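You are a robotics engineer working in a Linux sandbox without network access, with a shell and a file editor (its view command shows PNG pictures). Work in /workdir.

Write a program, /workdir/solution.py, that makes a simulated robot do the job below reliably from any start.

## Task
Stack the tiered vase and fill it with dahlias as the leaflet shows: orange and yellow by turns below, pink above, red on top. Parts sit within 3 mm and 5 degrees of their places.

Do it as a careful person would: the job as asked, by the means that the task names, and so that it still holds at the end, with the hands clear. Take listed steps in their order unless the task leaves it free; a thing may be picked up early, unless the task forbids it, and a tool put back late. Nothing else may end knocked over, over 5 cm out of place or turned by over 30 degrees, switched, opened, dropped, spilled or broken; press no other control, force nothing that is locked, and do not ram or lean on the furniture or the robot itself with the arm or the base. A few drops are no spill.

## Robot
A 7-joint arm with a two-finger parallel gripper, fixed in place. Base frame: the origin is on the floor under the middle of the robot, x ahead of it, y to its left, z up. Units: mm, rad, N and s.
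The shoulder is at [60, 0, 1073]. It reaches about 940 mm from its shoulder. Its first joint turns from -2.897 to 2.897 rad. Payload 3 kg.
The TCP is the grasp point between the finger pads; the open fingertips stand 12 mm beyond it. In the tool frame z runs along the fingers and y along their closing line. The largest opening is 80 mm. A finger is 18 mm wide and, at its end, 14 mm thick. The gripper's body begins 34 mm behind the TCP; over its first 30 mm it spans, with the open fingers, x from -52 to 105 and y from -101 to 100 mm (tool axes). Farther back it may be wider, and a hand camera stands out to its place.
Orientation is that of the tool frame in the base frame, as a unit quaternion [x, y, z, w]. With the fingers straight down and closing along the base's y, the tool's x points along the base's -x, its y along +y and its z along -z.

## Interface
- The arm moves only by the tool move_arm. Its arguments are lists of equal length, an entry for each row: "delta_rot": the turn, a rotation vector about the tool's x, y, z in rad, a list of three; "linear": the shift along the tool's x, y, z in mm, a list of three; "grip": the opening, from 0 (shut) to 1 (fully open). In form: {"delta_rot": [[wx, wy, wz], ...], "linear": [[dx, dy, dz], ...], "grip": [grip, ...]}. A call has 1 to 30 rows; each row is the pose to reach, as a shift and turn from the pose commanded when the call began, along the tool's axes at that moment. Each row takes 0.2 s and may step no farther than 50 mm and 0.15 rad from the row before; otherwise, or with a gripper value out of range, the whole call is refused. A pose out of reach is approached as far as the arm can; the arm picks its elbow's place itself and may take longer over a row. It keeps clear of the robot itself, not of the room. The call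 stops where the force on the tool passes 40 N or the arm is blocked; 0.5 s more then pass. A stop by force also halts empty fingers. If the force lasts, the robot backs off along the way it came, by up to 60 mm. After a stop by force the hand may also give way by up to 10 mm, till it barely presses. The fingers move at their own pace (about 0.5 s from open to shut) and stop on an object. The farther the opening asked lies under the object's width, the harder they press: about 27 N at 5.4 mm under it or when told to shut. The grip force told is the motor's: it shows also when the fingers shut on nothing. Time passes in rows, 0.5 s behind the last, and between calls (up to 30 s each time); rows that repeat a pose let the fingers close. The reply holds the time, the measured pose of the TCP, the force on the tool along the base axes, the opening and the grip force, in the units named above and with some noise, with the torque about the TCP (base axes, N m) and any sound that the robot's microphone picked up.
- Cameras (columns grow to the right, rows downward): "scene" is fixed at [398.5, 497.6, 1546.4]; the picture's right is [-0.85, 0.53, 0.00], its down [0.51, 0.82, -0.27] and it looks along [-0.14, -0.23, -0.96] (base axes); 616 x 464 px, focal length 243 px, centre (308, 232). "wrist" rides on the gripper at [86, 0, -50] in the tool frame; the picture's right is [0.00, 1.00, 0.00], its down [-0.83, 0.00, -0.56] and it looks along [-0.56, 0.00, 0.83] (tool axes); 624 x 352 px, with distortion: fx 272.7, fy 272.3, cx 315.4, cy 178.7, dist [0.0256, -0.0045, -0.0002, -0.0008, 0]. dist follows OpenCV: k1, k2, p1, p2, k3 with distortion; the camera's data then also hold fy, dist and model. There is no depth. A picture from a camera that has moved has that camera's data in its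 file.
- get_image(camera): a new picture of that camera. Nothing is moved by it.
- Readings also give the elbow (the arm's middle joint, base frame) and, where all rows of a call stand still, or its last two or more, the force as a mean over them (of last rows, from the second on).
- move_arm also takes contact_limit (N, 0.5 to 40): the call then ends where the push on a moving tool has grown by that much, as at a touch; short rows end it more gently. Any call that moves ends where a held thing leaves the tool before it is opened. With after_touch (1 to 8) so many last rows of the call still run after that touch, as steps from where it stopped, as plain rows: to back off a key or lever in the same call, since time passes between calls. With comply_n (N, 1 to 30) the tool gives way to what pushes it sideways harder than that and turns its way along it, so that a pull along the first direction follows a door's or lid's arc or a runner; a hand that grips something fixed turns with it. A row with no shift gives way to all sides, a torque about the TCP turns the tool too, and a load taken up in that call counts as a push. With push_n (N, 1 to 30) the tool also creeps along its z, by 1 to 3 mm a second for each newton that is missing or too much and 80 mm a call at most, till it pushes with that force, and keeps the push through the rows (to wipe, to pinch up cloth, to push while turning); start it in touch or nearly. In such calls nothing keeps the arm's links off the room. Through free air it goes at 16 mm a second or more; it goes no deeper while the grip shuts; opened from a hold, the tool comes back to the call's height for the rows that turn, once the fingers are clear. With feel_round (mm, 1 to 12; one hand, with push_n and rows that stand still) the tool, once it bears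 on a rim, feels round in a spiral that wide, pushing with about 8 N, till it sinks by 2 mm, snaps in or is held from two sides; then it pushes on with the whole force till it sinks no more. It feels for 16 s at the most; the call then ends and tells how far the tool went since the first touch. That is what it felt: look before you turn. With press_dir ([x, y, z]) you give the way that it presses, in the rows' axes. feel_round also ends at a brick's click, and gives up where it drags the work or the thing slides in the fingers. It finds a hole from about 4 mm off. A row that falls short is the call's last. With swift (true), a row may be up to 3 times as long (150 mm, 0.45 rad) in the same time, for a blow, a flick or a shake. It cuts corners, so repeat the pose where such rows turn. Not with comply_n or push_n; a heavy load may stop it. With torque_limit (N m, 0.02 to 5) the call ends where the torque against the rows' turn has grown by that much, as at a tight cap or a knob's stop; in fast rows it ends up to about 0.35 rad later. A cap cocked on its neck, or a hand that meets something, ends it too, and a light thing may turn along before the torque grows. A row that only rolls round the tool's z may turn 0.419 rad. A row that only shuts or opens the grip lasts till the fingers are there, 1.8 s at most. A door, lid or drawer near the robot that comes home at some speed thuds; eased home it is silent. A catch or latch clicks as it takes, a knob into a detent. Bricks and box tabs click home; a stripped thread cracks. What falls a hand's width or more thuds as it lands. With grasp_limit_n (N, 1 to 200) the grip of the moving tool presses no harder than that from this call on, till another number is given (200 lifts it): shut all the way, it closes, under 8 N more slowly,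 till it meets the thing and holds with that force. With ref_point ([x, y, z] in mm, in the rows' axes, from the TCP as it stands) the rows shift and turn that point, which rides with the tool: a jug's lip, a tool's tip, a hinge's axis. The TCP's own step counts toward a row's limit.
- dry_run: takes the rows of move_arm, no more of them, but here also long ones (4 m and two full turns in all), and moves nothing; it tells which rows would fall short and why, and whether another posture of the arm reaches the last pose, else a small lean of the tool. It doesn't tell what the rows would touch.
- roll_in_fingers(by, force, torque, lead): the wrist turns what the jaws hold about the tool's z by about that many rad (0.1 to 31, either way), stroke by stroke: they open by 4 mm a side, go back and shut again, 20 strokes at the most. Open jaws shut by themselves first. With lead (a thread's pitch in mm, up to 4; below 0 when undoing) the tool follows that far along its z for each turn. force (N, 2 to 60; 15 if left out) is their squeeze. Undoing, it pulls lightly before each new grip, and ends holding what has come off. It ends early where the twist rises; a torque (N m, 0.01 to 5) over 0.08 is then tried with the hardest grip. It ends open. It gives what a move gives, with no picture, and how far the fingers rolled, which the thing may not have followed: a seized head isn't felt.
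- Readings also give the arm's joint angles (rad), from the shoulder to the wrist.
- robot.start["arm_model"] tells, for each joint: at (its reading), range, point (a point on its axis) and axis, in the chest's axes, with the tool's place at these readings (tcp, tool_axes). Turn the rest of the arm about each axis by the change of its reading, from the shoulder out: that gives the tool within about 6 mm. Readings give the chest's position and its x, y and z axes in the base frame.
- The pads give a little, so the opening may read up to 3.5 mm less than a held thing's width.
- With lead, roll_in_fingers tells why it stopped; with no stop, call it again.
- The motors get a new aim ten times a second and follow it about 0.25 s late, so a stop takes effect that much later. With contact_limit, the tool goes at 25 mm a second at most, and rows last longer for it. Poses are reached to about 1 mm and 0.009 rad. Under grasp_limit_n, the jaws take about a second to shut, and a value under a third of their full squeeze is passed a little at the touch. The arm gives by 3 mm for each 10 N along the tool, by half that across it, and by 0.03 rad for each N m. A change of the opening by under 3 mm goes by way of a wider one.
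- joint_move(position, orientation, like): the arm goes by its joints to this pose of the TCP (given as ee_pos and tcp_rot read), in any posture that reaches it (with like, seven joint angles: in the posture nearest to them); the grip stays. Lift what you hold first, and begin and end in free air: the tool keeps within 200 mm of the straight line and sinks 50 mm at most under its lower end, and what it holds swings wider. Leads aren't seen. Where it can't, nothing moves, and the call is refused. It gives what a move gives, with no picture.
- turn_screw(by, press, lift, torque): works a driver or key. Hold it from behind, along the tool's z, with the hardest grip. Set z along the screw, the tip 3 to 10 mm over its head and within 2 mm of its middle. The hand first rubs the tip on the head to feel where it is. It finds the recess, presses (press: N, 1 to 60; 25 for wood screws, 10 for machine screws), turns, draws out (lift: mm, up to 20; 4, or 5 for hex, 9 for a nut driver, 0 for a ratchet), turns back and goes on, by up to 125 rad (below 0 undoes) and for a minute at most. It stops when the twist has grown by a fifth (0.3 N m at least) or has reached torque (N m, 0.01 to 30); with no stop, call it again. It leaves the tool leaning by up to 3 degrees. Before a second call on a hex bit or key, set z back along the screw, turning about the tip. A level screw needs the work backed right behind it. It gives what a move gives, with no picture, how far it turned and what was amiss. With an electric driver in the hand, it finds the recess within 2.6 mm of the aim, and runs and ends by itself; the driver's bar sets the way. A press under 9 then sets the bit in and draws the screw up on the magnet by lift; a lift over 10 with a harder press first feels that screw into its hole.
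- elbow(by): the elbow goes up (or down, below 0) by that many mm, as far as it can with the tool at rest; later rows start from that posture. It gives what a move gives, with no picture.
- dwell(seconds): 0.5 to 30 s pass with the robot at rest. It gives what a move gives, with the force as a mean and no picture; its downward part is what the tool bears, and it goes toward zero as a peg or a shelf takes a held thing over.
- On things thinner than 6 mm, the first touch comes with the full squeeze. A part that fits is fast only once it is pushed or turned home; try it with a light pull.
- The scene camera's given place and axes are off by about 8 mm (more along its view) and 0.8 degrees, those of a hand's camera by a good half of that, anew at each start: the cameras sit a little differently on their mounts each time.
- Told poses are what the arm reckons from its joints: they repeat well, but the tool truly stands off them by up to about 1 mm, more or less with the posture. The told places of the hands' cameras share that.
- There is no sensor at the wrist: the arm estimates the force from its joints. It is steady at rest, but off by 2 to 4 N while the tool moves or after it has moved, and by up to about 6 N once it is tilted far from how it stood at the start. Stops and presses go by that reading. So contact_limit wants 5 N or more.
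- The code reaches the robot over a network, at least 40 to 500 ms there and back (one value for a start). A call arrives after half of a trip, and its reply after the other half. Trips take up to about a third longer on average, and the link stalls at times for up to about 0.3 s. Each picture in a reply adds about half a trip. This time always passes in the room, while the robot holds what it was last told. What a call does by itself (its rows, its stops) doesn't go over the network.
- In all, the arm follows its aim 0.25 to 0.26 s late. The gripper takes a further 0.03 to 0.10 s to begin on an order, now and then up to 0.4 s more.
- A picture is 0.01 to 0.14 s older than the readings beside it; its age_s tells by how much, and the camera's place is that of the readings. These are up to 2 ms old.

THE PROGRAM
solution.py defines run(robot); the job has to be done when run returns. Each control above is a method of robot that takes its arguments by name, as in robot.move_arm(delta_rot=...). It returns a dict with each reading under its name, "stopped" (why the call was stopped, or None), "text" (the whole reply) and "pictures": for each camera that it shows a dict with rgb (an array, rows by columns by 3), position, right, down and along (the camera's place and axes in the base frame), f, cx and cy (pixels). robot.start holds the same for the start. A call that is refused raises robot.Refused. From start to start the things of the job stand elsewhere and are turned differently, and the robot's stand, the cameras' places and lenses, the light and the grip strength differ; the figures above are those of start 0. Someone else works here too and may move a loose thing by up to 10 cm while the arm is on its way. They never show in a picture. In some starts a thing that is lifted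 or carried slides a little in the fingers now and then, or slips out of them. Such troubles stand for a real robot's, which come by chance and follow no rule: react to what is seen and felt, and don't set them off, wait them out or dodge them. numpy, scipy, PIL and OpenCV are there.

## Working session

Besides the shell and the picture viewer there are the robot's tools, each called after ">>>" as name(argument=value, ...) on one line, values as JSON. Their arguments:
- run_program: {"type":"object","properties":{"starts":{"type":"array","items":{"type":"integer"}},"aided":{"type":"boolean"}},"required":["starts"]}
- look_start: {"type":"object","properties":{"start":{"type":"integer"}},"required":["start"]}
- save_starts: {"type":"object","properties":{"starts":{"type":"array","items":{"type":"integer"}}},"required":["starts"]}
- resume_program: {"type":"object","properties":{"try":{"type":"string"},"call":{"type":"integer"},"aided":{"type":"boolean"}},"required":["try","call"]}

Start 0 reads:
clock: 0.0
ee_pos: [436.2, 66.9, 1062.9]
tcp_rot: [0.0, 1.0, 0.0, 0.0]
wrist_force: [0.0, 0.0, 0.0]
moment: [0.0, 0.0, 0.0]
finger_gap: 80.0
grasp_force: 0.0
joint angles: [0.164, -0.503, 0.012, 2.595, 0.005, 1.049, 0.171]
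elbow: [-19.0, -12.0, 1389.8]
chest position: [0.2, 0.0, 1072.9]
chest axes: [[1.0, 0.0, 0.0], [0.0, 1.0, 0.0], [0.0, 0.0, 1.0]]
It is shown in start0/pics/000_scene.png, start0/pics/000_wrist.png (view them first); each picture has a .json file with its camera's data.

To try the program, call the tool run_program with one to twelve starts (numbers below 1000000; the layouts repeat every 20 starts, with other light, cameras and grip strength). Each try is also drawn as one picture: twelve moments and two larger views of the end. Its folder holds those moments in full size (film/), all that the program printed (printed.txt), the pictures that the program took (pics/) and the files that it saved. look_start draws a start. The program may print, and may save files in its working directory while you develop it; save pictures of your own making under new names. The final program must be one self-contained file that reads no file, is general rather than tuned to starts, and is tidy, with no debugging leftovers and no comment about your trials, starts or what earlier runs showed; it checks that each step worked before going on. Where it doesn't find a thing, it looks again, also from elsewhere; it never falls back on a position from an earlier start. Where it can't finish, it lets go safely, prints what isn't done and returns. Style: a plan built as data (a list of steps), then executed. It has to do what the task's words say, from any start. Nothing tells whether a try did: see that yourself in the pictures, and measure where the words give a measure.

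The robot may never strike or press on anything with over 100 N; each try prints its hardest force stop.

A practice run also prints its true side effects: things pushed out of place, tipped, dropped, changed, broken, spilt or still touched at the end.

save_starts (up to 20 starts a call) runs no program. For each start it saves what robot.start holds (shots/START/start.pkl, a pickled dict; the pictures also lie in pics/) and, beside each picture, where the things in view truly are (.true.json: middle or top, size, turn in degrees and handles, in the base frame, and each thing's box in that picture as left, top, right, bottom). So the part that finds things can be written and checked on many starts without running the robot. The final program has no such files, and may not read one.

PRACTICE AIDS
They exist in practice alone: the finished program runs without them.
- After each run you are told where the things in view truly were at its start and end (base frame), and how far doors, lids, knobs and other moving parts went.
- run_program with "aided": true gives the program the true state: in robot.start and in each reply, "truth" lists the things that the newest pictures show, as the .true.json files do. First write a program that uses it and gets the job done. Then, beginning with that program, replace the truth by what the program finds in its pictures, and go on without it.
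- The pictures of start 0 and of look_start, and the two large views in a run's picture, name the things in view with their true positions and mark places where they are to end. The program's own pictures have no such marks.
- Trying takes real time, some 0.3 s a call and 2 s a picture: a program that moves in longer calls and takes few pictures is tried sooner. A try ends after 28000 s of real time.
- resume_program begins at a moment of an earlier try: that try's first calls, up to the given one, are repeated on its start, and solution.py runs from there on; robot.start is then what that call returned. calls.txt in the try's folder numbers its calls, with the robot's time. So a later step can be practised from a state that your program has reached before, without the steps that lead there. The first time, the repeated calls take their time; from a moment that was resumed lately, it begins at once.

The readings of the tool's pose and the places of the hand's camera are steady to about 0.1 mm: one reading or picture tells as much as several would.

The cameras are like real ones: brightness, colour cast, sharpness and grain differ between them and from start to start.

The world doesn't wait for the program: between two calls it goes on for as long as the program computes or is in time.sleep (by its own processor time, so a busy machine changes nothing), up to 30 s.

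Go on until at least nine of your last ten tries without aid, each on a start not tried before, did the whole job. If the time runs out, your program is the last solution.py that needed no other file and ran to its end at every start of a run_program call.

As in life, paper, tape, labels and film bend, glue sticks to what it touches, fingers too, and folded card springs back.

```bash
cd /workdir; ls -laR . | head -50; cat start0/pics/*.json; nproc; free -g; python3 -c "import numpy, scipy, cv2, PIL; print(numpy.__version__, scipy.__version__, cv2.__version__, PIL.__version__)"
```

```text
.:
total 16
drwxr-xr-x  4 agent agent 4096 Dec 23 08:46 .
drwxr-xr-x 22 root  root  4096 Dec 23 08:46 ..
drwxr-xr-x  2 agent agent 4096 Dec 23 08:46 pics
drwxr-xr-x  3 agent agent 4096 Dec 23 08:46 start0

./pics:
total 8
drwxr-xr-x 2 agent agent 4096 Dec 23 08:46 .
drwxr-xr-x 4 agent agent 4096 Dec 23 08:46 ..

./start0:
total 12
drwxr-xr-x 3 agent agent 4096 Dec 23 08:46 .
drwxr-xr-x 4 agent agent 4096 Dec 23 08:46 ..
drwxr-xr-x 2 agent agent 4096 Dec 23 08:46 pics

./start0/pics:
total 808
drwxr-xr-x 2 agent agent   4096 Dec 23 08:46 .
drwxr-xr-x 3 agent agent   4096 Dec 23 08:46 ..
-rw-r--r-- 1 agent agent    196 Jan  1  1970 000_scene.json
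-rw-r--r-- 1 agent agent 536786 Jan  1  1970 000_scene.png
-rw-r--r-- 1 agent agent    268 Jan  1  1970 000_wrist.json
-rw-r--r-- 1 agent agent 266613 Jan  1  1970 000_wrist.png
{"position": [398.5, 497.6, 1546.4], "right": [-0.8479, 0.5301, 0.0], "down": [0.5104, 0.8164, -0.2702], "along": [-0.1432, -0.2291, -0.9628], "f": 242.7, "cx": 308.0, "cy": 232.0, "age_s": 0.033}{"position": [349.8, 66.9, 1113.7], "right": [0.0008, 1.0, 0.0005], "down": [0.8258, -0.001, 0.5639], "along": [0.5639, 0.0, -0.8258], "f": 272.7, "cx": 315.4, "cy": 178.7, "fy": 272.3, "dist": [0.0256, -0.0045, -0.0002, -0.0008, 0], "model": "radial", "age_s": 0.021}2
               total        used        free      shared  buff/cache   available
Mem:               3           0           3           0           0           3
Swap:              0           0           0
2.3.5 1.16.1 4.12.0 12.3.0
```

View /workdir/start0/pics/000_scene.png

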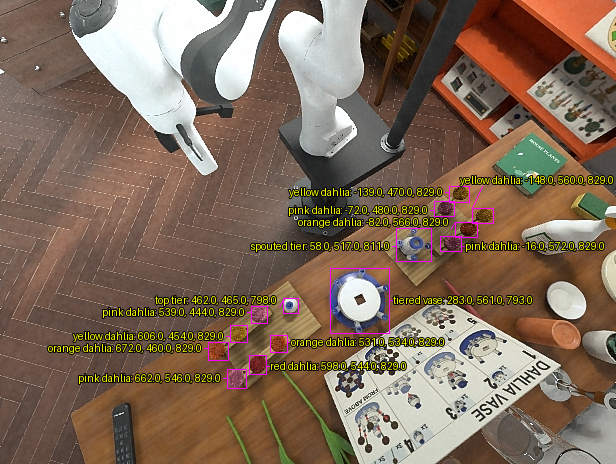

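View /workdir/start0/pics/000_wrist.png

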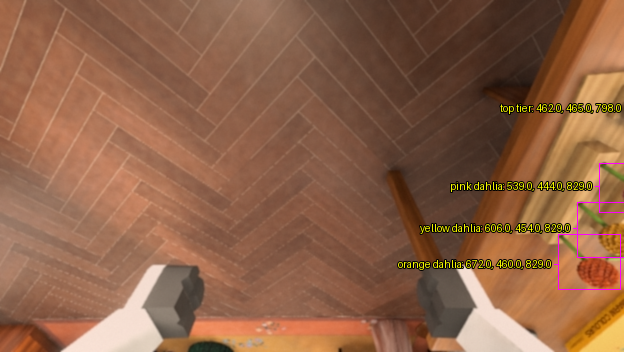

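>>> save_starts(starts=[0,1,2,3,4,5,6,7,8,9,10,11,12,13,14,15,16,17,18,19])

```text
shots/0: start.pkl, pics/000_scene.true.json, pics/000_wrist.true.json
shots/1: start.pkl, pics/000_scene.true.json, pics/000_wrist.true.json
shots/2: start.pkl, pics/000_scene.true.json, pics/000_wrist.true.json
shots/3: start.pkl, pics/000_scene.true.json, pics/000_wrist.true.json
shots/4: start.pkl, pics/000_scene.true.json, pics/000_wrist.true.json
shots/5: start.pkl, pics/000_scene.true.json, pics/000_wrist.true.json
shots/6: start.pkl, pics/000_scene.true.json, pics/000_wrist.true.json
shots/7: start.pkl, pics/000_scene.true.json, pics/000_wrist.true.json
shots/8: start.pkl, pics/000_scene.true.json, pics/000_wrist.true.json
shots/9: start.pkl, pics/000_scene.true.json, pics/000_wrist.true.json
shots/10: start.pkl, pics/000_scene.true.json, pics/000_wrist.true.json
shots/11: start.pkl, pics/000_scene.true.json, pics/000_wrist.true.json
shots/12: start.pkl, pics/000_scene.true.json, pics/000_wrist.true.json
shots/13: start.pkl, pics/000_scene.true.json, pics/000_wrist.true.json
shots/14: start.pkl, pics/000_scene.true.json, pics/000_wrist.true.json
shots/15: start.pkl, pics/000_scene.true.json, pics/000_wrist.true.json
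shots/16: start.pkl, pics/000_scene.true.json, pics/000_wrist.true.json
shots/17: start.pkl, pics/000_scene.true.json, pics/000_wrist.true.json
shots/18: start.pkl, pics/000_scene.true.json, pics/000_wrist.true.json
shots/19: start.pkl, pics/000_scene.true.json, pics/000_wrist.true.json
```

>>> look_start(start=1)

```text
clock: 0.0
ee_pos: [475.1, 181.8, 1079.3]
tcp_rot: [-0.001, 1.0, 0.0, 0.001]
wrist_force: [0.0, 0.0, 0.0]
moment: [0.0, 0.0, 0.0]
finger_gap: 80.1
grasp_force: 0.1
joint angles: [0.4, -0.29, 0.012, 2.365, 0.003, 1.065, 0.408]
elbow: [49.1, -3.1, 1398.8]
chest position: [0.1, -0.1, 1073.0]
chest axes: [[1.0, 0.0002, 0.0], [-0.0002, 1.0, 0.0], [0.0, 0.0, 1.0]]
pictures: runs/002_start1/pics/000_scene.png, runs/002_start1/pics/000_wrist.png
```

```bash
cd /workdir; ls -R shots/0 runs; cat shots/0/pics/000_scene.true.json; echo; python3 -c "
import pickle
d=pickle.load(open('shots/0/start.pkl','rb'))
for k,v in d.items():
    if k=='pictures':
        for c,p in v.items(): print(c,{a:(b if a!='rgb' else b.shape) for a,b in p.items()})
    else: print(k,v)
"
```

```text
runs:
002_start1

runs/002_start1:
pics

runs/002_start1/pics:
000_scene.json
000_scene.png
000_wrist.json
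000_wrist.png

shots/0:
pics
start.pkl

shots/0/pics:
000_scene.json
000_scene.png
000_scene.true.json
000_wrist.json
000_wrist.png
000_wrist.true.json
{"time_s": 0.0, "things": [{"name": "tiered vase", "centre": [283.0, 561.0, 793.0], "size": [179.0, 170.0, 66.0], "yaw": -9.0, "tilt": 0, "foot_top_z": [760.0, 826.0], "box": [330, 268, 389, 333]}, {"name": "spouted tier", "centre": [58.0, 517.0, 811.0], "size": [77.0, 77.0, 84.0], "yaw": 5.0, "tilt": 0, "foot_top_z": [769.0, 853.0], "box": [396, 228, 431, 261]}, {"name": "top tier", "centre": [462.0, 465.0, 798.0], "size": [42.0, 40.0, 58.0], "yaw": 5.0, "tilt": 0, "foot_top_z": [769.0, 826.0], "box": [283, 298, 298, 313]}, {"name": "orange dahlia", "centre": [531.0, 534.0, 829.0], "size": [41.0, 41.0, 118.0], "yaw": 5.0, "tilt": 3, "foot_top_z": [769.0, 889.0], "box": [270, 335, 287, 352]}, {"name": "yellow dahlia", "centre": [-139.0, 470.0, 829.0], "size": [41.0, 41.0, 118.0], "yaw": 5.0, "tilt": 3, "foot_top_z": [769.0, 889.0], "box": [449, 186, 469, 202]}, {"name": "orange dahlia", "centre": [-82.0, 566.0, 829.0], "size": [41.0, 41.0, 118.0], "yaw": 5.0, "tilt": 3, "foot_top_z": [769.0, 889.0], "box": [455, 222, 477, 237]}, {"name": "yellow dahlia", "centre": [606.0, 454.0, 829.0], "size": [41.0, 41.0, 118.0], "yaw": 5.0, "tilt": 3, "foot_top_z": [769.0, 889.0], "box": [230, 325, 247, 342]}, {"name": "orange dahlia", "centre": [672.0, 460.0, 829.0], "size": [41.0, 41.0, 118.0], "yaw": 5.0, "tilt": 3, "foot_top_z": [769.0, 889.0], "box": [208, 342, 228, 360]}, {"name": "yellow dahlia", "centre": [-148.0, 560.0, 829.0], "size": [41.0, 41.0, 118.0], "yaw": 5.0, "tilt": 3, "foot_top_z": [769.0, 889.0], "box": [472, 208, 493, 223]}, {"name": "pink dahlia", "centre": [-16.0, 572.0, 829.0], "size": [41.0, 41.0, 118.0], "yaw":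 5.0, "tilt": 3, "foot_top_z": [769.0, 889.0], "box": [440, 236, 461, 251]}, {"name": "pink dahlia", "centre": [-72.0, 480.0, 829.0], "size": [41.0, 41.0, 118.0], "yaw": 5.0, "tilt": 3, "foot_top_z": [769.0, 889.0], "box": [434, 201, 454, 216]}, {"name": "pink dahlia", "centre": [662.0, 546.0, 829.0], "size": [41.0, 41.0, 118.0], "yaw": 5.0, "tilt": 3, "foot_top_z": [769.0, 889.0], "box": [227, 369, 246, 388]}, {"name": "pink dahlia", "centre": [539.0, 444.0, 829.0], "size": [41.0, 41.0, 118.0], "yaw": 5.0, "tilt": 3, "foot_top_z": [769.0, 889.0], "box": [251, 306, 267, 323]}, {"name": "red dahlia", "centre": [598.0, 544.0, 829.0], "size": [41.0, 41.0, 118.0], "yaw": 5.0, "tilt": 3, "foot_top_z": [769.0, 889.0], "box": [249, 355, 266, 374]}]}
stopped None
text clock: 0.0
ee_pos: [436.2, 66.9, 1062.9]
tcp_rot: [0.0, 1.0, 0.0, 0.0]
wrist_force: [0.0, 0.0, 0.0]
moment: [0.0, 0.0, 0.0]
finger_gap: 80.0
grasp_force: 0.0
joint angles: [0.164, -0.503, 0.012, 2.595, 0.005, 1.049, 0.171]
elbow: [-19.0, -12.0, 1389.8]
chest position: [0.2, 0.0, 1072.9]
chest axes: [[1.0, 0.0, 0.0], [0.0, 1.0, 0.0], [0.0, 0.0, 1.0]]
clock 0.0
ee_pos [436.2, 66.9, 1062.9]
tcp_rot [0.0, 1.0, 0.0, 0.0]
wrist_force [0.0, 0.0, 0.0]
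moment [0.0, 0.0, 0.0]
finger_gap 80.0
grasp_force 0.0
joint angles [0.164, -0.503, 0.012, 2.595, 0.005, 1.049, 0.171]
elbow [-19.0, -12.0, 1389.8]
chest position [0.2, 0.0, 1072.9]
chest axes [[1.0, 0.0, 0.0], [0.0, 1.0, 0.0], [0.0, 0.0, 1.0]]
scene {'position': array([ 398.5,  497.6, 1546.4]), 'right': array([-0.8479,  0.5301,  0.    ]), 'down': array([ 0.5104,  0.8164, -0.2702]), 'along': array([-0.1432, -0.2291, -0.9628]), 'f': 242.7, 'cx': 308.0, 'cy': 232.0, 'age_s': 0.033, 'rgb': (464, 616, 3)}
wrist {'position': array([ 349.8,   66.9, 1113.7]), 'right': array([8.e-04, 1.e+00, 5.e-04]), 'down': array([ 0.8258, -0.001 ,  0.5639]), 'along': array([ 0.5639,  0.    , -0.8258]), 'f': 272.7, 'cx': 315.4, 'cy': 178.7, 'fy': 272.3, 'dist': array([ 0.0256, -0.0045, -0.0002, -0.0008,  0.    ]), 'model': 'radial', 'age_s': 0.021, 'rgb': (352, 624, 3)}
arm_model {'at': [0.16371, -0.50265, 0.01169, 2.59461, 0.00611, 1.04964, 0.17069], 'range': [[-2.86234, 2.86234], [-1.72788, 1.72788], [-2.86234, 2.86234], [0.10472, 3.03687], [-2.86234, 2.86234], [-0.57596, 3.12414], [-3.64774, 2.07694]], 'point': [[60.0, 0.0, 0.0], [60.0, 0.0, 0.0], [-90.2, -24.8, 276.9], [-19.0, -12.1, 316.7], [349.6, 52.0, 197.0], [349.6, 52.0, 197.0], [436.3, 66.9, 90.0]], 'axis': [[0.0, 0.0, 1.0], [-0.1629, 0.9866, 0.0], [-0.4753, -0.0785, 0.8763], [-0.1729, 0.9849, -0.0056], [0.8546, 0.1472, -0.4979], [-0.17, 0.9854, -0.0004], [0.0, -0.0004, -1.0]], 'slides': [False, False, False, False, False, False, False], 'tcp': [436.3, 66.8, -10.0], 'tool_axes': [[-1.0, -0.0001, 0.0], [-0.0001, 1.0, -0.0004], [0.0, -0.0004, -1.0]]}
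```

View /workdir/runs/002_start1/pics/000_scene.png

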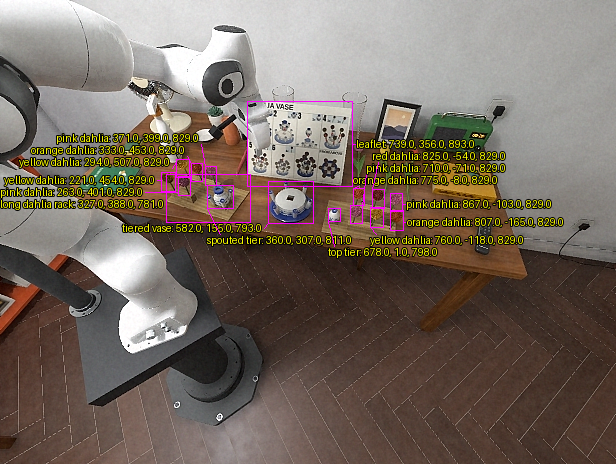

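```bash
cd /workdir; mkdir -p tmp; python3 -c "
import pickle, json, numpy as np
from PIL import Image
ims=[]
for s in range(20):
    d=pickle.load(open(f'shots/{s}/start.pkl','rb'))
    ims.append(d['pictures']['scene']['rgb'])
    t=json.load(open(f'shots/{s}/pics/000_scene.true.json'))['things']
    p=d['pictures']['scene']
    print(s,d['ee_pos'],d['tcp_rot'],d['chest position'],'cam',p['position'],p['along'],p['f'],p['rgb'].shape, d['pictures']['wrist']['f'])
    for x in t:
        if 'dahlia' not in x['name'] or 'rack' in x['name']: print('    ',x['name'],x['centre'],x['size'],x['yaw'],x['foot_top_z'], {k:v for k,v in x.items() if k not in ('name','centre','size','yaw','foot_top_z','box','tilt')})
    print('     ndahlia',sum(1 for x in t if x['name'].endswith('dahlia')))
for k in range(0,20,6):
    b=ims[k:k+6]
    while len(b)<6: b.append(b[0]*0)
    Image.fromarray(np.vstack([np.hstack(b[:3]),np.hstack(b[3:])])).save(f'tmp/m{k}.png')
"
```

```text
0 [436.2, 66.9, 1062.9] [0.0, 1.0, 0.0, 0.0] [0.2, 0.0, 1072.9] cam [ 398.5  497.6 1546.4] [-0.1432 -0.2291 -0.9628] 242.7 (464, 616, 3) 272.7
     tiered vase [283.0, 561.0, 793.0] [179.0, 170.0, 66.0] -9.0 [760.0, 826.0] {}
     spouted tier [58.0, 517.0, 811.0] [77.0, 77.0, 84.0] 5.0 [769.0, 853.0] {}
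     top tier [462.0, 465.0, 798.0] [42.0, 40.0, 58.0] 5.0 [769.0, 826.0] {}
     ndahlia 11
1 [475.1, 181.8, 1079.3] [-0.001, 1.0, 0.0, 0.001] [0.1, -0.1, 1073.0] cam [ 223.5 -494.7 1548.3] [ 0.3324  0.5041 -0.7971] 268.4 (464, 616, 3) 272.7
     tiered vase [582.0, 155.0, 793.0] [179.0, 170.0, 66.0] -49.0 [760.0, 826.0] {}
     spouted tier [360.0, 307.0, 811.0] [77.0, 77.0, 84.0] -55.0 [769.0, 853.0] {}
     top tier [678.0, 1.0, 798.0] [42.0, 40.0, 58.0] -46.0 [769.0, 826.0] {}
     leaflet [739.0, 356.0, 893.0] [420.0, 193.0, 265.0] -43.0 [760.0, 1025.0] {}
     long dahlia rack [327.0, 388.0, 781.0] [290.0, 170.0, 42.0] -55.0 [760.0, 802.0] {}
     ndahlia 11
2 [405.2, 61.4, 1046.7] [0.001, 1.0, 0.0, 0.001] [-0.1, -0.1, 1073.0] cam [  51.8  496.9 1546.7] [ 0.1715 -0.2996 -0.9385] 254.0 (464, 616, 3) 272.7
     tiered vase [303.0, 583.0, 793.0] [179.0, 170.0, 66.0] -1.0 [760.0, 826.0] {}
     spouted tier [102.0, 512.0, 811.0] [77.0, 77.0, 84.0] -5.0 [769.0, 853.0] {}
     top tier [476.0, 473.0, 798.0] [42.0, 40.0, 58.0] -3.0 [769.0, 826.0] {}
     ndahlia 11
3 [529.1, -67.4, 1074.8] [0.0, 1.0, 0.001, 0.0] [-0.1, 0.0, 1072.9] cam [  54.3 -492.5 1390.6] [ 0.4085  0.715  -0.5673] 250.8 (464, 616, 3) 272.7
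     tiered vase [605.0, 227.0, 793.0] [179.0, 170.0, 66.0] -46.0 [760.0, 826.0] {}
     spouted tier [379.0, 318.0, 811.0] [77.0, 77.0, 84.0] -51.0 [769.0, 853.0] {}
     top tier [670.0, 19.0, 798.0] [42.0, 40.0, 58.0] -45.0 [769.0, 826.0] {}
     short dahlia rack [754.0, -37.0, 781.0] [270.0, 170.0, 42.0] -45.0 [760.0, 802.0] {}
     ndahlia 11
4 [-37.9, 464.9, 1037.0] [0.001, 1.0, 0.0, 0.0] [-0.0, -0.0, 1072.9] cam [ 398.7 -490.5 1552.3] [-0.1208  0.9036 -0.4109] 258.2 (464, 616, 3) 272.7
     tiered vase [267.0, 536.0, 793.0] [179.0, 170.0, 66.0] 15.0 [760.0, 826.0] {}
     spouted tier [71.0, 506.0, 811.0] [77.0, 77.0, 84.0] 10.0 [769.0, 853.0] {}
     top tier [458.0, 467.0, 798.0] [42.0, 40.0, 58.0] 1.0 [769.0, 826.0] {}
     long dahlia rack [-17.0, 511.0, 781.0] [290.0, 170.0, 42.0] 10.0 [760.0, 802.0] {}
     spray bottle [-310.0, 730.0, 895.0] [111.0, 58.0, 270.0] -70.0 [760.0, 1030.0] {}
     ndahlia 11
5 [404.3, 95.1, 1066.7] [0.001, 1.0, 0.0, 0.0] [0.1, -0.1, 1072.9] cam [ 399.2  498.9 1546.2] [-0.081  -0.1052 -0.9911] 271.3 (464, 616, 3) 272.7
     tiered vase [286.0, 541.0, 793.0] [179.0, 170.0, 66.0] -25.0 [760.0, 826.0] {}
     spouted tier [59.0, 502.0, 811.0] [77.0, 77.0, 84.0] -2.0 [769.0, 853.0] {}
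     top tier [466.0, 475.0, 798.0] [42.0, 40.0, 58.0] -3.0 [769.0, 826.0] {}
     ndahlia 11
6 [404.4, 267.8, 1056.9] [0.0, 1.0, 0.0, 0.0] [-0.0, 0.0, 1073.2] cam [ 220.3  644.4 1387.7] [ 0.0266 -0.5334 -0.8455] 287.4 (464, 616, 3) 272.7
     tiered vase [277.0, 548.0, 793.0] [179.0, 170.0, 66.0] -11.0 [760.0, 826.0] {}
     spouted tier [62.0, 509.0, 811.0] [77.0, 77.0, 84.0] 5.0 [769.0, 853.0] {}
     top tier [456.0, 480.0, 798.0] [42.0, 40.0, 58.0] -1.0 [769.0, 826.0] {}
     short dahlia rack [557.0, 498.0, 781.0] [270.0, 170.0, 42.0] -1.0 [760.0, 802.0] {}
     ndahlia 11
7 [386.8, 137.3, 1084.0] [0.0, 1.0, 0.0, 0.0] [0.2, 0.0, 1073.1] cam [  52.1  497.  1546.8] [ 0.2027 -0.2892 -0.9356] 256.4 (464, 616, 3) 272.7
     tiered vase [286.0, 562.0, 793.0] [179.0, 170.0, 66.0] 14.0 [760.0, 826.0] {}
     spouted tier [75.0, 469.0, 811.0] [77.0, 77.0, 84.0] -7.0 [769.0, 853.0] {}
     top tier [460.0, 487.0, 798.0] [42.0, 40.0, 58.0] 0.0 [769.0, 826.0] {}
     ndahlia 11
8 [-26.6, 480.8, 1042.1] [0.0, 1.0, 0.001, -0.001] [-0.1, 0.0, 1072.9] cam [ 399.4 -492.9 1548.9] [-0.056   0.6821 -0.7291] 286.7 (464, 616, 3) 272.7
     tiered vase [243.0, 568.0, 793.0] [179.0, 170.0, 66.0] -1.0 [760.0, 826.0] {}
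     spouted tier [52.0, 503.0, 811.0] [77.0, 77.0, 84.0] -2.0 [769.0, 853.0] {}
     top tier [453.0, 474.0, 798.0] [42.0, 40.0, 58.0] -2.0 [769.0, 826.0] {}
     long dahlia rack [-32.0, 526.0, 781.0] [290.0, 170.0, 42.0] -2.0 [760.0, 802.0] {}
     spray bottle [-310.0, 730.0, 895.0] [111.0, 58.0, 270.0] -70.0 [760.0, 1030.0] {}
     ndahlia 11
9 [419.5, 225.0, 1057.2] [0.0, 1.0, 0.0, 0.0] [-0.0, -0.1, 1072.9] cam [ 220.4  644.5 1387.8] [ 0.0405 -0.5319 -0.8458] 288.1 (464, 616, 3) 272.7
     tiered vase [272.0, 534.0, 793.0] [179.0, 170.0, 66.0] -11.0 [760.0, 826.0] {}
     spouted tier [78.0, 484.0, 811.0] [77.0, 77.0, 84.0] 1.0 [769.0, 853.0] {}
     top tier [478.0, 466.0, 798.0] [42.0, 40.0, 58.0] 4.0 [769.0, 826.0] {}
     short dahlia rack [576.0, 493.0, 781.0] [270.0, 170.0, 42.0] 4.0 [760.0, 802.0] {}
     ndahlia 11
10 [263.8, 379.3, 1059.1] [0.0, 1.0, 0.0, 0.0] [0.0, 0.1, 1072.9] cam [  51.9  647.9 1546.4] [ 0.1817 -0.201  -0.9626] 293.2 (464, 616, 3) 272.7
     tiered vase [285.0, 531.0, 793.0] [179.0, 170.0, 66.0] 9.0 [760.0, 826.0] {}
     spouted tier [66.0, 478.0, 811.0] [77.0, 77.0, 84.0] -4.0 [769.0, 853.0] {}
     top tier [472.0, 471.0, 798.0] [42.0, 40.0, 58.0] 3.0 [769.0, 826.0] {}
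     long dahlia rack [-18.0, 504.0, 781.0] [290.0, 170.0, 42.0] -4.0 [760.0, 802.0] {}
     leaflet [276.0, 770.0, 893.0] [420.0, 193.0, 265.0] -2.0 [760.0, 1025.0] {}
     ndahlia 11
11 [428.9, 227.0, 1077.9] [0.0, 1.0, 0.0, 0.0] [-0.1, 0.1, 1073.1] cam [ 224.9 -645.  1548.8] [ 0.4628  0.4851 -0.742 ] 259.7 (464, 616, 3) 272.7
     tiered vase [593.0, 224.0, 793.0] [179.0, 170.0, 66.0] -54.0 [760.0, 826.0] {}
     spouted tier [388.0, 326.0, 811.0] [77.0, 77.0, 84.0] -35.0 [769.0, 853.0] {}
     top tier [671.0, -3.0, 798.0] [42.0, 40.0, 58.0] -46.0 [769.0, 826.0] {}
     long dahlia rack [330.0, 390.0, 781.0] [290.0, 170.0, 42.0] -35.0 [760.0, 802.0] {}
     leaflet [763.0, 377.0, 893.0] [420.0, 193.0, 265.0] -46.0 [760.0, 1025.0] {}
     ndahlia 11
12 [143.6, 517.0, 1030.0] [0.0, 1.0, 0.0, 0.0] [-0.2, -0.1, 1073.0] cam [ 400.7 -490.7 1552. ] [ 0.066   0.8937 -0.4438] 273.8 (464, 616, 3) 272.7
     tiered vase [304.0, 547.0, 793.0] [179.0, 170.0, 66.0] 0.0 [760.0, 826.0] {}
     spouted tier [123.0, 525.0, 811.0] [77.0, 77.0, 84.0] -4.0 [769.0, 853.0] {}
     top tier [467.0, 465.0, 798.0] [42.0, 40.0, 58.0] 5.0 [769.0, 826.0] {}
     long dahlia rack [39.0, 550.0, 781.0] [290.0, 170.0, 42.0] -4.0 [760.0, 802.0] {}
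     leaflet [267.0, 786.0, 893.0] [420.0, 193.0, 265.0] -2.0 [760.0, 1025.0] {}
     ndahlia 11
13 [313.2, 443.1, 1058.8] [0.0, 1.0, -0.001, 0.0] [0.1, -0.1, 1072.9] cam [ 396.3 -494.6 1548.4] [-0.3586  0.5132 -0.7798] 258.2 (464, 616, 3) 272.7
     tiered vase [281.0, 559.0, 793.0] [179.0, 170.0, 66.0] -13.0 [760.0, 826.0] {}
     spouted tier [91.0, 501.0, 811.0] [77.0, 77.0, 84.0] 0.0 [769.0, 853.0] {}
     top tier [467.0, 468.0, 798.0] [42.0, 40.0, 58.0] -1.0 [769.0, 826.0] {}
     short dahlia rack [568.0, 487.0, 781.0] [270.0, 170.0, 42.0] -1.0 [760.0, 802.0] {}
     leaflet [280.0, 800.0, 893.0] [420.0, 193.0, 265.0] 0.0 [760.0, 1025.0] {}
     ndahlia 11
14 [348.5, 437.9, 1060.5] [0.0, 1.0, 0.0, 0.0] [0.0, 0.0, 1073.0] cam [ 401.9 -493.4 1548.7] [ 0.1833  0.6293 -0.7552] 259.1 (464, 616, 3) 272.7
     tiered vase [573.0, 181.0, 793.0] [179.0, 170.0, 66.0] -28.0 [760.0, 826.0] {}
     spouted tier [388.0, 322.0, 811.0] [77.0, 77.0, 84.0] -43.0 [769.0, 853.0] {}
     top tier [661.0, 7.0, 798.0] [42.0, 40.0, 58.0] -42.0 [769.0, 826.0] {}
     long dahlia rack [339.0, 395.0, 781.0] [290.0, 170.0, 42.0] -43.0 [760.0, 802.0] {}
     spray bottle [297.0, 735.0, 895.0] [111.0, 58.0, 270.0] -115.0 [760.0, 1030.0] {}
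     ndahlia 11
15 [381.8, 299.3, 1037.7] [0.0, 1.0, 0.0, 0.0] [-0.0, 0.0, 1072.8] cam [ 400.4  496.9 1546.6] [ 0.0306 -0.2997 -0.9535] 252.7 (464, 616, 3) 272.7
     tiered vase [271.0, 533.0, 793.0] [179.0, 170.0, 66.0] -14.0 [760.0, 826.0] {}
     spouted tier [60.0, 531.0, 811.0] [77.0, 77.0, 84.0] 4.0 [769.0, 853.0] {}
     top tier [481.0, 478.0, 798.0] [42.0, 40.0, 58.0] -1.0 [769.0, 826.0] {}
     short dahlia rack [581.0, 497.0, 781.0] [270.0, 170.0, 42.0] -1.0 [760.0, 802.0] {}
     ndahlia 11
16 [181.1, -360.9, 1114.5] [0.0, 1.0, 0.0, 0.0] [0.0, -0.1, 1073.1] cam [ 401.5  492.3 1549.7] [ 0.143  -0.7355 -0.6622] 315.2 (464, 616, 3) 272.7
     tiered vase [544.0, -273.0, 793.0] [179.0, 170.0, 66.0] -68.0 [760.0, 826.0] {}
     spouted tier [513.0, -37.0, 811.0] [77.0, 77.0, 84.0] -89.0 [769.0, 853.0] {}
     top tier [485.0, -455.0, 798.0] [42.0, 40.0, 58.0] -94.0 [769.0, 826.0] {}
     ndahlia 11
17 [457.5, 190.5, 1130.7] [0.0, 1.0, 0.0, 0.0] [-0.0, -0.1, 1072.9] cam [ 218.2 -641.7 1550.3] [-0.1675  0.7845 -0.5971] 229.4 (464, 616, 3) 272.7
     tiered vase [557.0, 175.0, 793.0] [179.0, 170.0, 66.0] -47.0 [760.0, 826.0] {}
     spouted tier [372.0, 303.0, 811.0] [77.0, 77.0, 84.0] -44.0 [769.0, 853.0] {}
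     top tier [674.0, 0.0, 798.0] [42.0, 40.0, 58.0] -44.0 [769.0, 826.0] {}
     leaflet [727.0, 361.0, 893.0] [420.0, 193.0, 265.0] -45.0 [760.0, 1025.0] {}
     long dahlia rack [325.0, 376.0, 781.0] [290.0, 170.0, 42.0] -44.0 [760.0, 802.0] {}
     ndahlia 11
18 [473.2, 103.3, 1027.4] [-0.001, 1.0, -0.001, -0.001] [0.1, 0.1, 1073.0] cam [  52.   498.  1546.5] [ 0.1864 -0.1957 -0.9628] 218.2 (464, 616, 3) 272.7
     tiered vase [254.0, 573.0, 793.0] [179.0, 170.0, 66.0] 5.0 [760.0, 826.0] {}
     spouted tier [67.0, 524.0, 811.0] [77.0, 77.0, 84.0] -4.0 [769.0, 853.0] {}
     top tier [488.0, 465.0, 798.0] [42.0, 40.0, 58.0] 3.0 [769.0, 826.0] {}
     ndahlia 11
19 [333.0, 450.1, 1093.6] [0.0, 1.0, 0.001, 0.0] [0.0, -0.1, 1073.1] cam [ 399.1 -491.6 1550.4] [-0.0908  0.805  -0.5862] 313.3 (464, 616, 3) 272.7
     tiered vase [271.0, 518.0, 793.0] [179.0, 170.0, 66.0] 10.0 [760.0, 826.0] {}
     spouted tier [64.0, 532.0, 811.0] [77.0, 77.0, 84.0] -1.0 [769.0, 853.0] {}
     top tier [440.0, 482.0, 798.0] [42.0, 40.0, 58.0] -5.0 [769.0, 826.0] {}
     short dahlia rack [541.0, 494.0, 781.0] [270.0, 170.0, 42.0] -5.0 [760.0, 802.0] {}
     leaflet [266.0, 799.0, 893.0] [420.0, 193.0, 265.0] -2.0 [760.0, 1025.0] {}
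     ndahlia 11
```

View /workdir/tmp/m0.png

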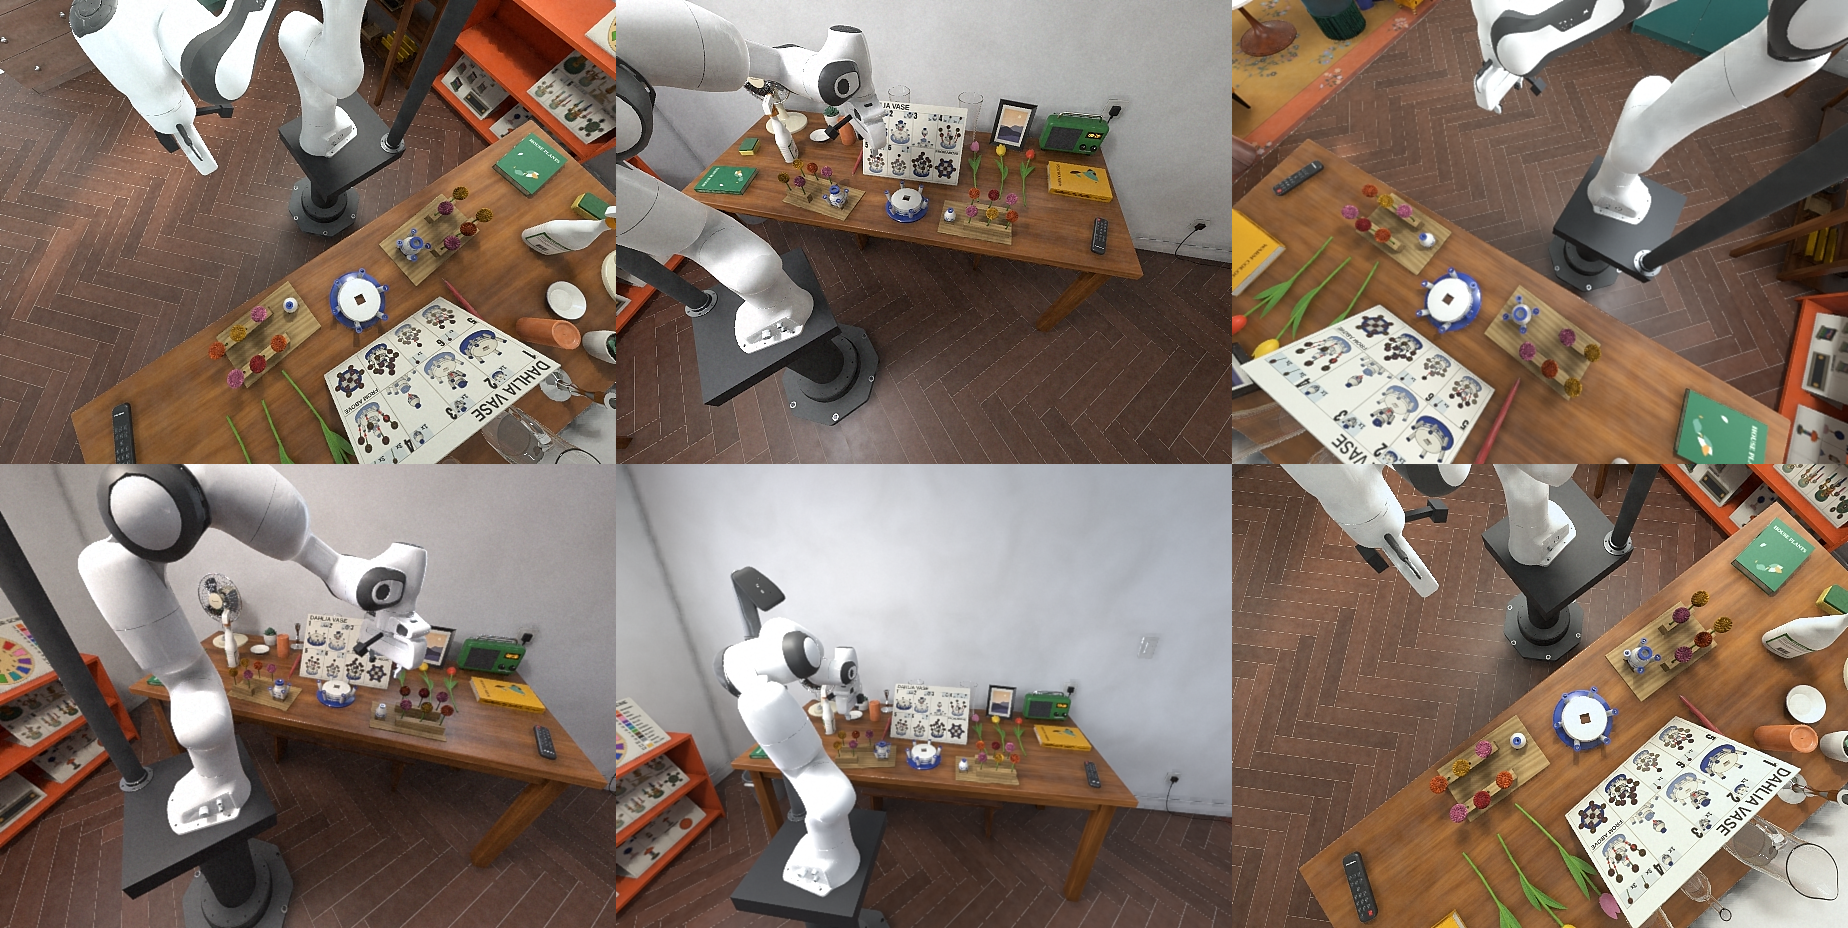

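View /workdir/tmp/m6.png

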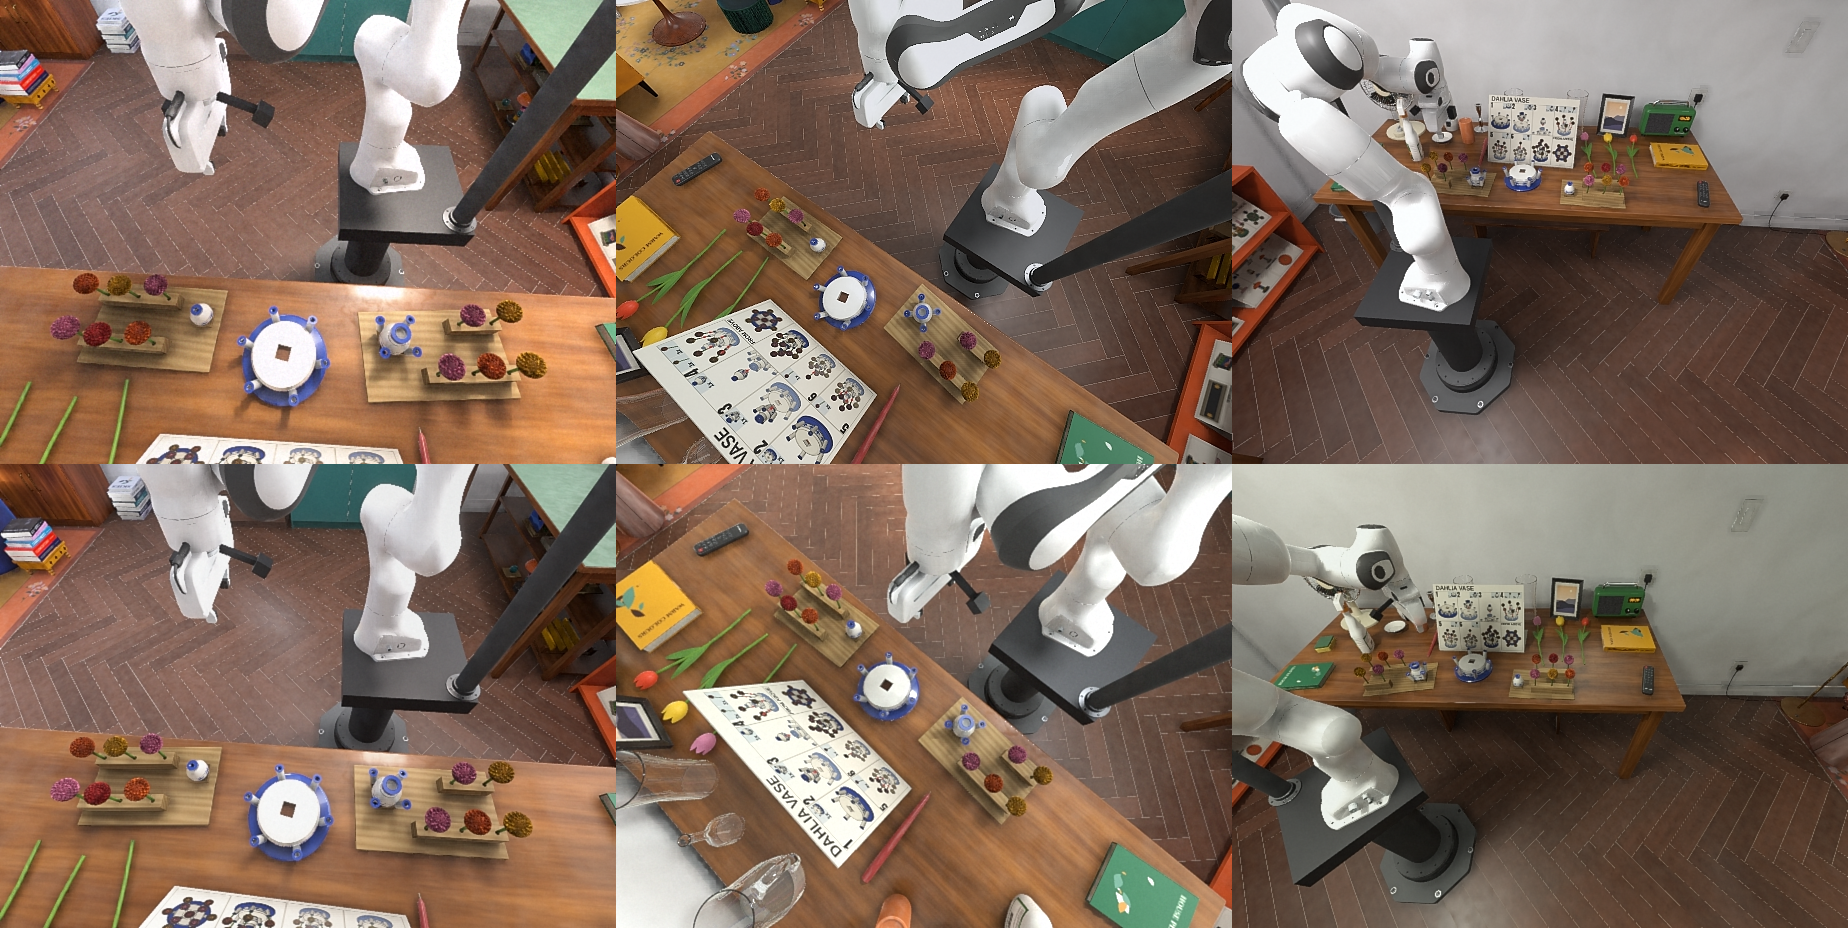

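View /workdir/tmp/m12.png

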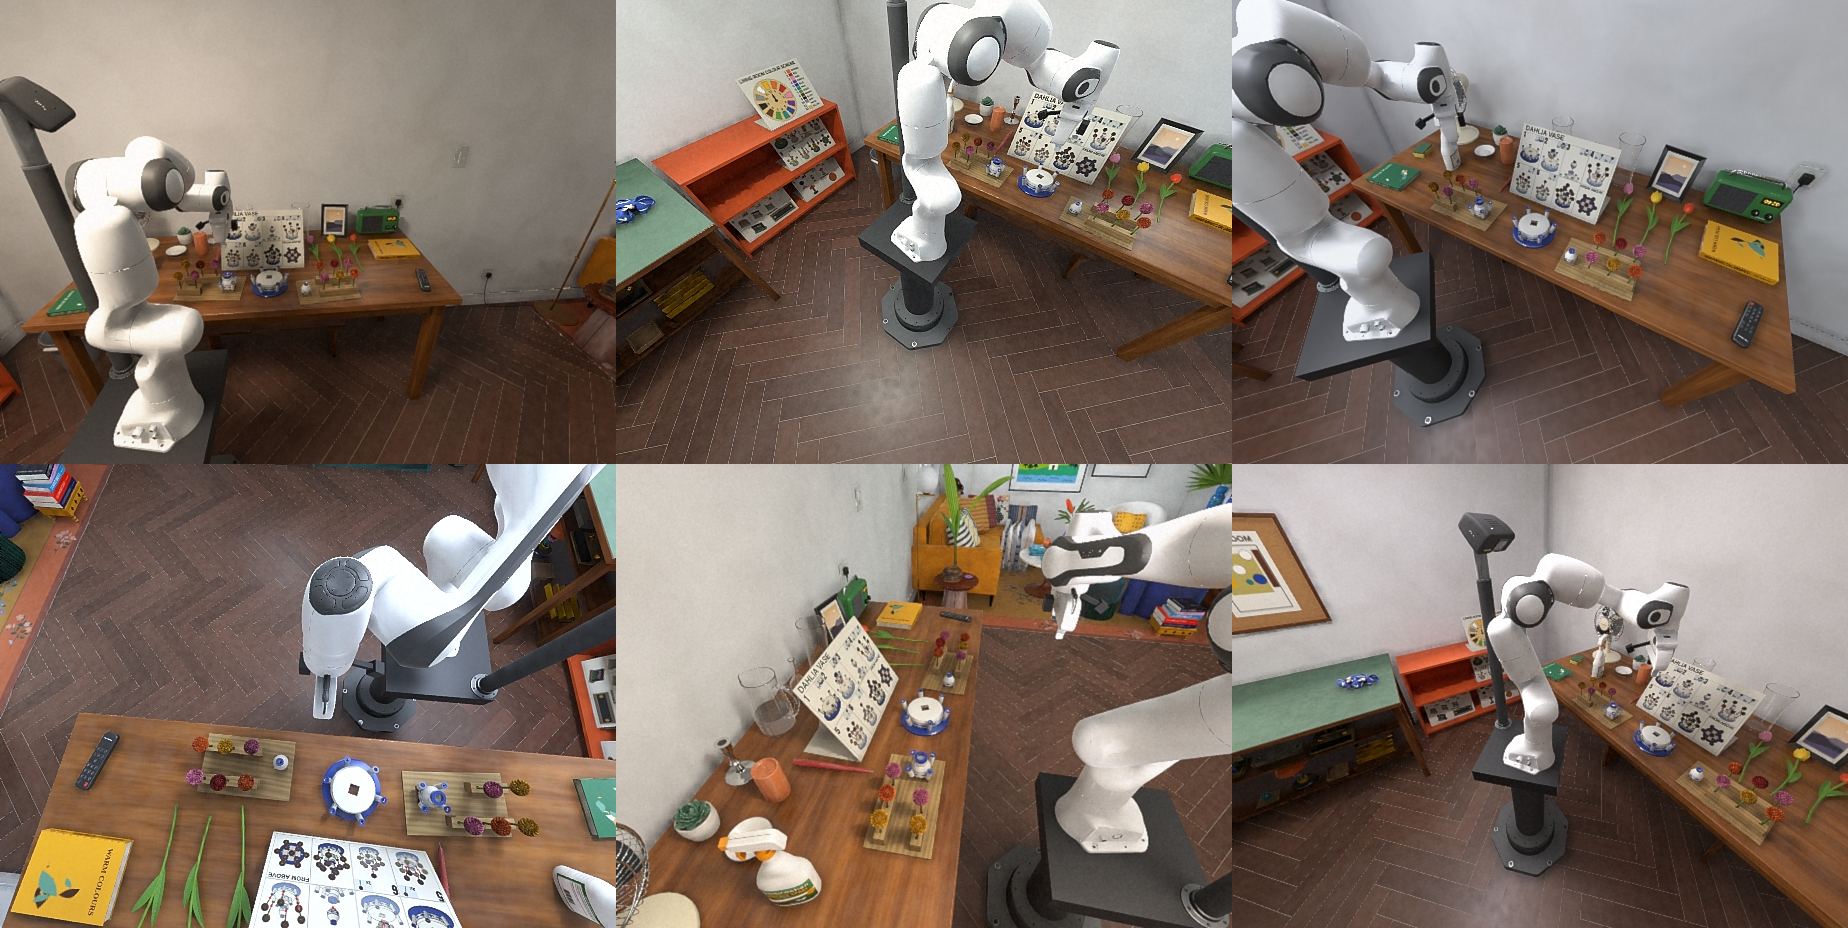

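```bash
cd /workdir; cat > lib0.py <<'EOF'
import numpy as np, time, pickle
from scipy.spatial.transform import Rotation as Rot

def pose_of(r):
    return np.array(r['ee_pos'],float), Rot.from_quat(r['tcp_rot']).as_matrix()

def down(psi, pitch=0.0):
    """psi: azimuth the camera looks to; pitch>0 tips the fingers toward that azimuth"""
    R0=np.diag([-1.,1,-1])
    return Rot.from_euler('z',psi).as_matrix()@Rot.from_euler('y',-pitch).as_matrix()@R0

class Arm:
    def __init__(s,robot):
        s.r=robot; s.last=robot.start
        s.p,s.R=pose_of(robot.start); s.grip=1.0
        s.log=[]
    def go(s,p,R=None,grip=None,step=45,hold=0,**kw):
        p=np.array(p,float); R=s.R if R is None else R
        if grip is not None: s.grip=grip
        d=s.R.T@(p-s.p); w=Rot.from_matrix(s.R.T@R).as_rotvec()
        n=max(1,int(np.ceil(max(np.linalg.norm(d)/step,np.linalg.norm(w)/0.14))))
        f=[(i+1)/n for i in range(n)]+[1]*hold
        r=s.r.move_arm(delta_rot=[(w*k).tolist() for k in f],linear=[(d*k).tolist() for k in f],grip=[s.grip]*len(f),**kw)
        s.last=r
        s.p,s.R=p,R
        if r['stopped']:
            print('stopped',r['stopped']); s.p,s.R=pose_of(r)
        return r
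    def cam(s,cpos,psi,pitch):
        R=down(psi,pitch)
        return s.go(np.array(cpos,float)-R@np.array([86,0,-50.]),R,hold=1)
EOF
cat > ex1.py <<'EOF'
def run(robot):
    a=Arm(robot); out=[]
    def shot(tag):
        t=time.time()
        r=robot.get_image(camera='wrist')
        out.append((tag,r)); print(tag,r['ee_pos'],r['joint angles'],r['clock'],time.time()-t)
    D=np.radians
    t=time.time()
    r=a.go([300,350,1100],down(D(90)))
    print(r['text'],list(r.get('pictures',{}).keys()),time.time()-t)
    a.cam([283,380,1150],D(90),0); shot('over')
    a.cam([283,560,1050],D(90),D(25)); shot('leaf')
    a.cam([180,630,1060],D(90),D(25)); shot('leafUL')
    a.cam([380,630,1060],D(90),D(25)); shot('leafUR')
    a.cam([380,590,980],D(90),D(25)); shot('leafLR')
    a.cam([180,590,980],D(90),D(25)); shot('leafLL')
    a.cam([283,440,980],D(90),0); shot('vase')
    a.cam([283,420,900],D(90),D(25)); shot('vase_side')
    a.cam([283,420,1020],D(90),0)
    a.cam([58,420,1020],D(90),0); shot('mid')
    a.cam([58,390,900],D(90),D(25)); shot('mid_side')
    a.cam([58,390,1020],D(90),0)
    a.cam([520,370,1020],D(90),0); shot('top')
    a.cam([462,350,860],D(90),D(25)); shot('top_side')
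    a.cam([600,310,900],D(90),D(35)); shot('fl_side')
    pickle.dump(out,open('ex1.pkl','wb'))
EOF
cat lib0.py ex1.py > solution.py
```

```text
(no output)
```

>>> run_program(starts=[0], aided=true)

```text
start 0: the program crashed; ended at 6 s after 3 calls; force stops 0; side effects: none; picture: runs/003_start0/film.png
truly, at the start (base frame, mm): tiered vase middle [283.0, 561.0, 793.0], turned -9.0 degrees; spouted tier middle [58.0, 517.0, 811.0], turned 5.0 degrees; top tier middle [462.0, 465.0, 798.0], turned 5.0 degrees; orange dahlia middle [531.0, 534.0, 829.0], turned 5.0 degrees; yellow dahlia middle [-139.0, 470.0, 829.0], turned 5.0 degrees; orange dahlia middle [-82.0, 566.0, 829.0], turned 5.0 degrees; yellow dahlia middle [606.0, 454.0, 829.0], turned 5.0 degrees; orange dahlia middle [672.0, 460.0, 829.0], turned 5.0 degrees; yellow dahlia middle [-148.0, 560.0, 829.0], turned 5.0 degrees; pink dahlia middle [-16.0, 572.0, 829.0], turned 5.0 degrees; pink dahlia middle [-72.0, 480.0, 829.0], turned 5.0 degrees; pink dahlia middle [662.0, 546.0, 829.0], turned 5.0 degrees; pink dahlia middle [539.0, 444.0, 829.0], turned 5.0 degrees; red dahlia middle [598.0, 544.0, 829.0], turned 5.0 degrees
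truly, at the end (base frame, mm): tiered vase middle [283.0, 561.0, 793.0], turned -9.0 degrees; spouted tier middle [58.0, 517.0, 811.0], turned 5.0 degrees; top tier middle [462.0, 465.0, 798.0], turned 5.0 degrees; orange dahlia middle [531.0, 534.0, 829.0], turned 5.0 degrees; orange dahlia middle [-82.0, 566.0, 829.0], turned 5.0 degrees; yellow dahlia middle [606.0, 454.0, 829.0], turned 5.0 degrees; orange dahlia middle [672.0, 460.0, 829.0], turned 5.0 degrees; yellow dahlia middle [-148.0, 560.0, 829.0], turned 5.0 degrees; pink dahlia middle [-16.0, 572.0, 829.0], turned 5.0 degrees; pink dahlia middle [-72.0, 480.0, 829.0], turned 5.0 degrees; pink dahlia middle [662.0, 546.0, 829.0], turned 5.0 degrees; pink dahlia middle [539.0, 444.0, 829.0], turned 5.0 degrees; red dahlia middle [598.0, 544.0, 829.0], turned 5.0 degrees; leaflet middle [277.0, 780.0, 893.0], turned -1.0 degrees; short dahlia rack middle [560.0, 494.0, 781.0], turned 5.0 degrees
clock: 3.1
ee_pos: [300.1, 350.3, 1099.6]
tcp_rot: [-0.707, 0.707, -0.001, 0.0]
wrist_force: [0.4, -1.7, -0.1]
moment: [0.1, 0.01, -0.06]
finger_gap: 80.0
grasp_force: 0.0
joint angles: [0.74, -0.405, 0.211, 2.407, 0.089, 1.131, -0.675]
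elbow: [11.0, -21.2, 1395.1]
joints allow a turn about the tool's z of: [3.142, -3.142]
chest position: [0.2, -0.1, 1072.9]
chest axes: [[1.0, 0.0, 0.0], [0.0, 1.0, 0.0001], [0.0, -0.0001, 1.0]] [] 2.365389585494995
Traceback (most recent call last):
  File "solution.py", line 42, in run
    a.cam([283,380,1150],D(90),0); shot('over')
                                   ~~~~^^^^^^^^
  File "solution.py", line 37, in shot
    out.append((tag,r)); print(tag,r['ee_pos'],r['joint angles'],r['clock'],time.time()-t)
                                   ~^^^^^^^^^^
KeyError: 'ee_pos'
```

```bash
cd /workdir; sed -i "s/out.append((tag,r)); print(.*/out.append((tag,r,a.last)); print(tag,list(r.keys()),r['text'],a.last['ee_pos'],a.last['joint angles'],a.last['clock'],time.time()-t)/" ex1.py; cat lib0.py ex1.py > solution.py
```

```text
(no output)
```

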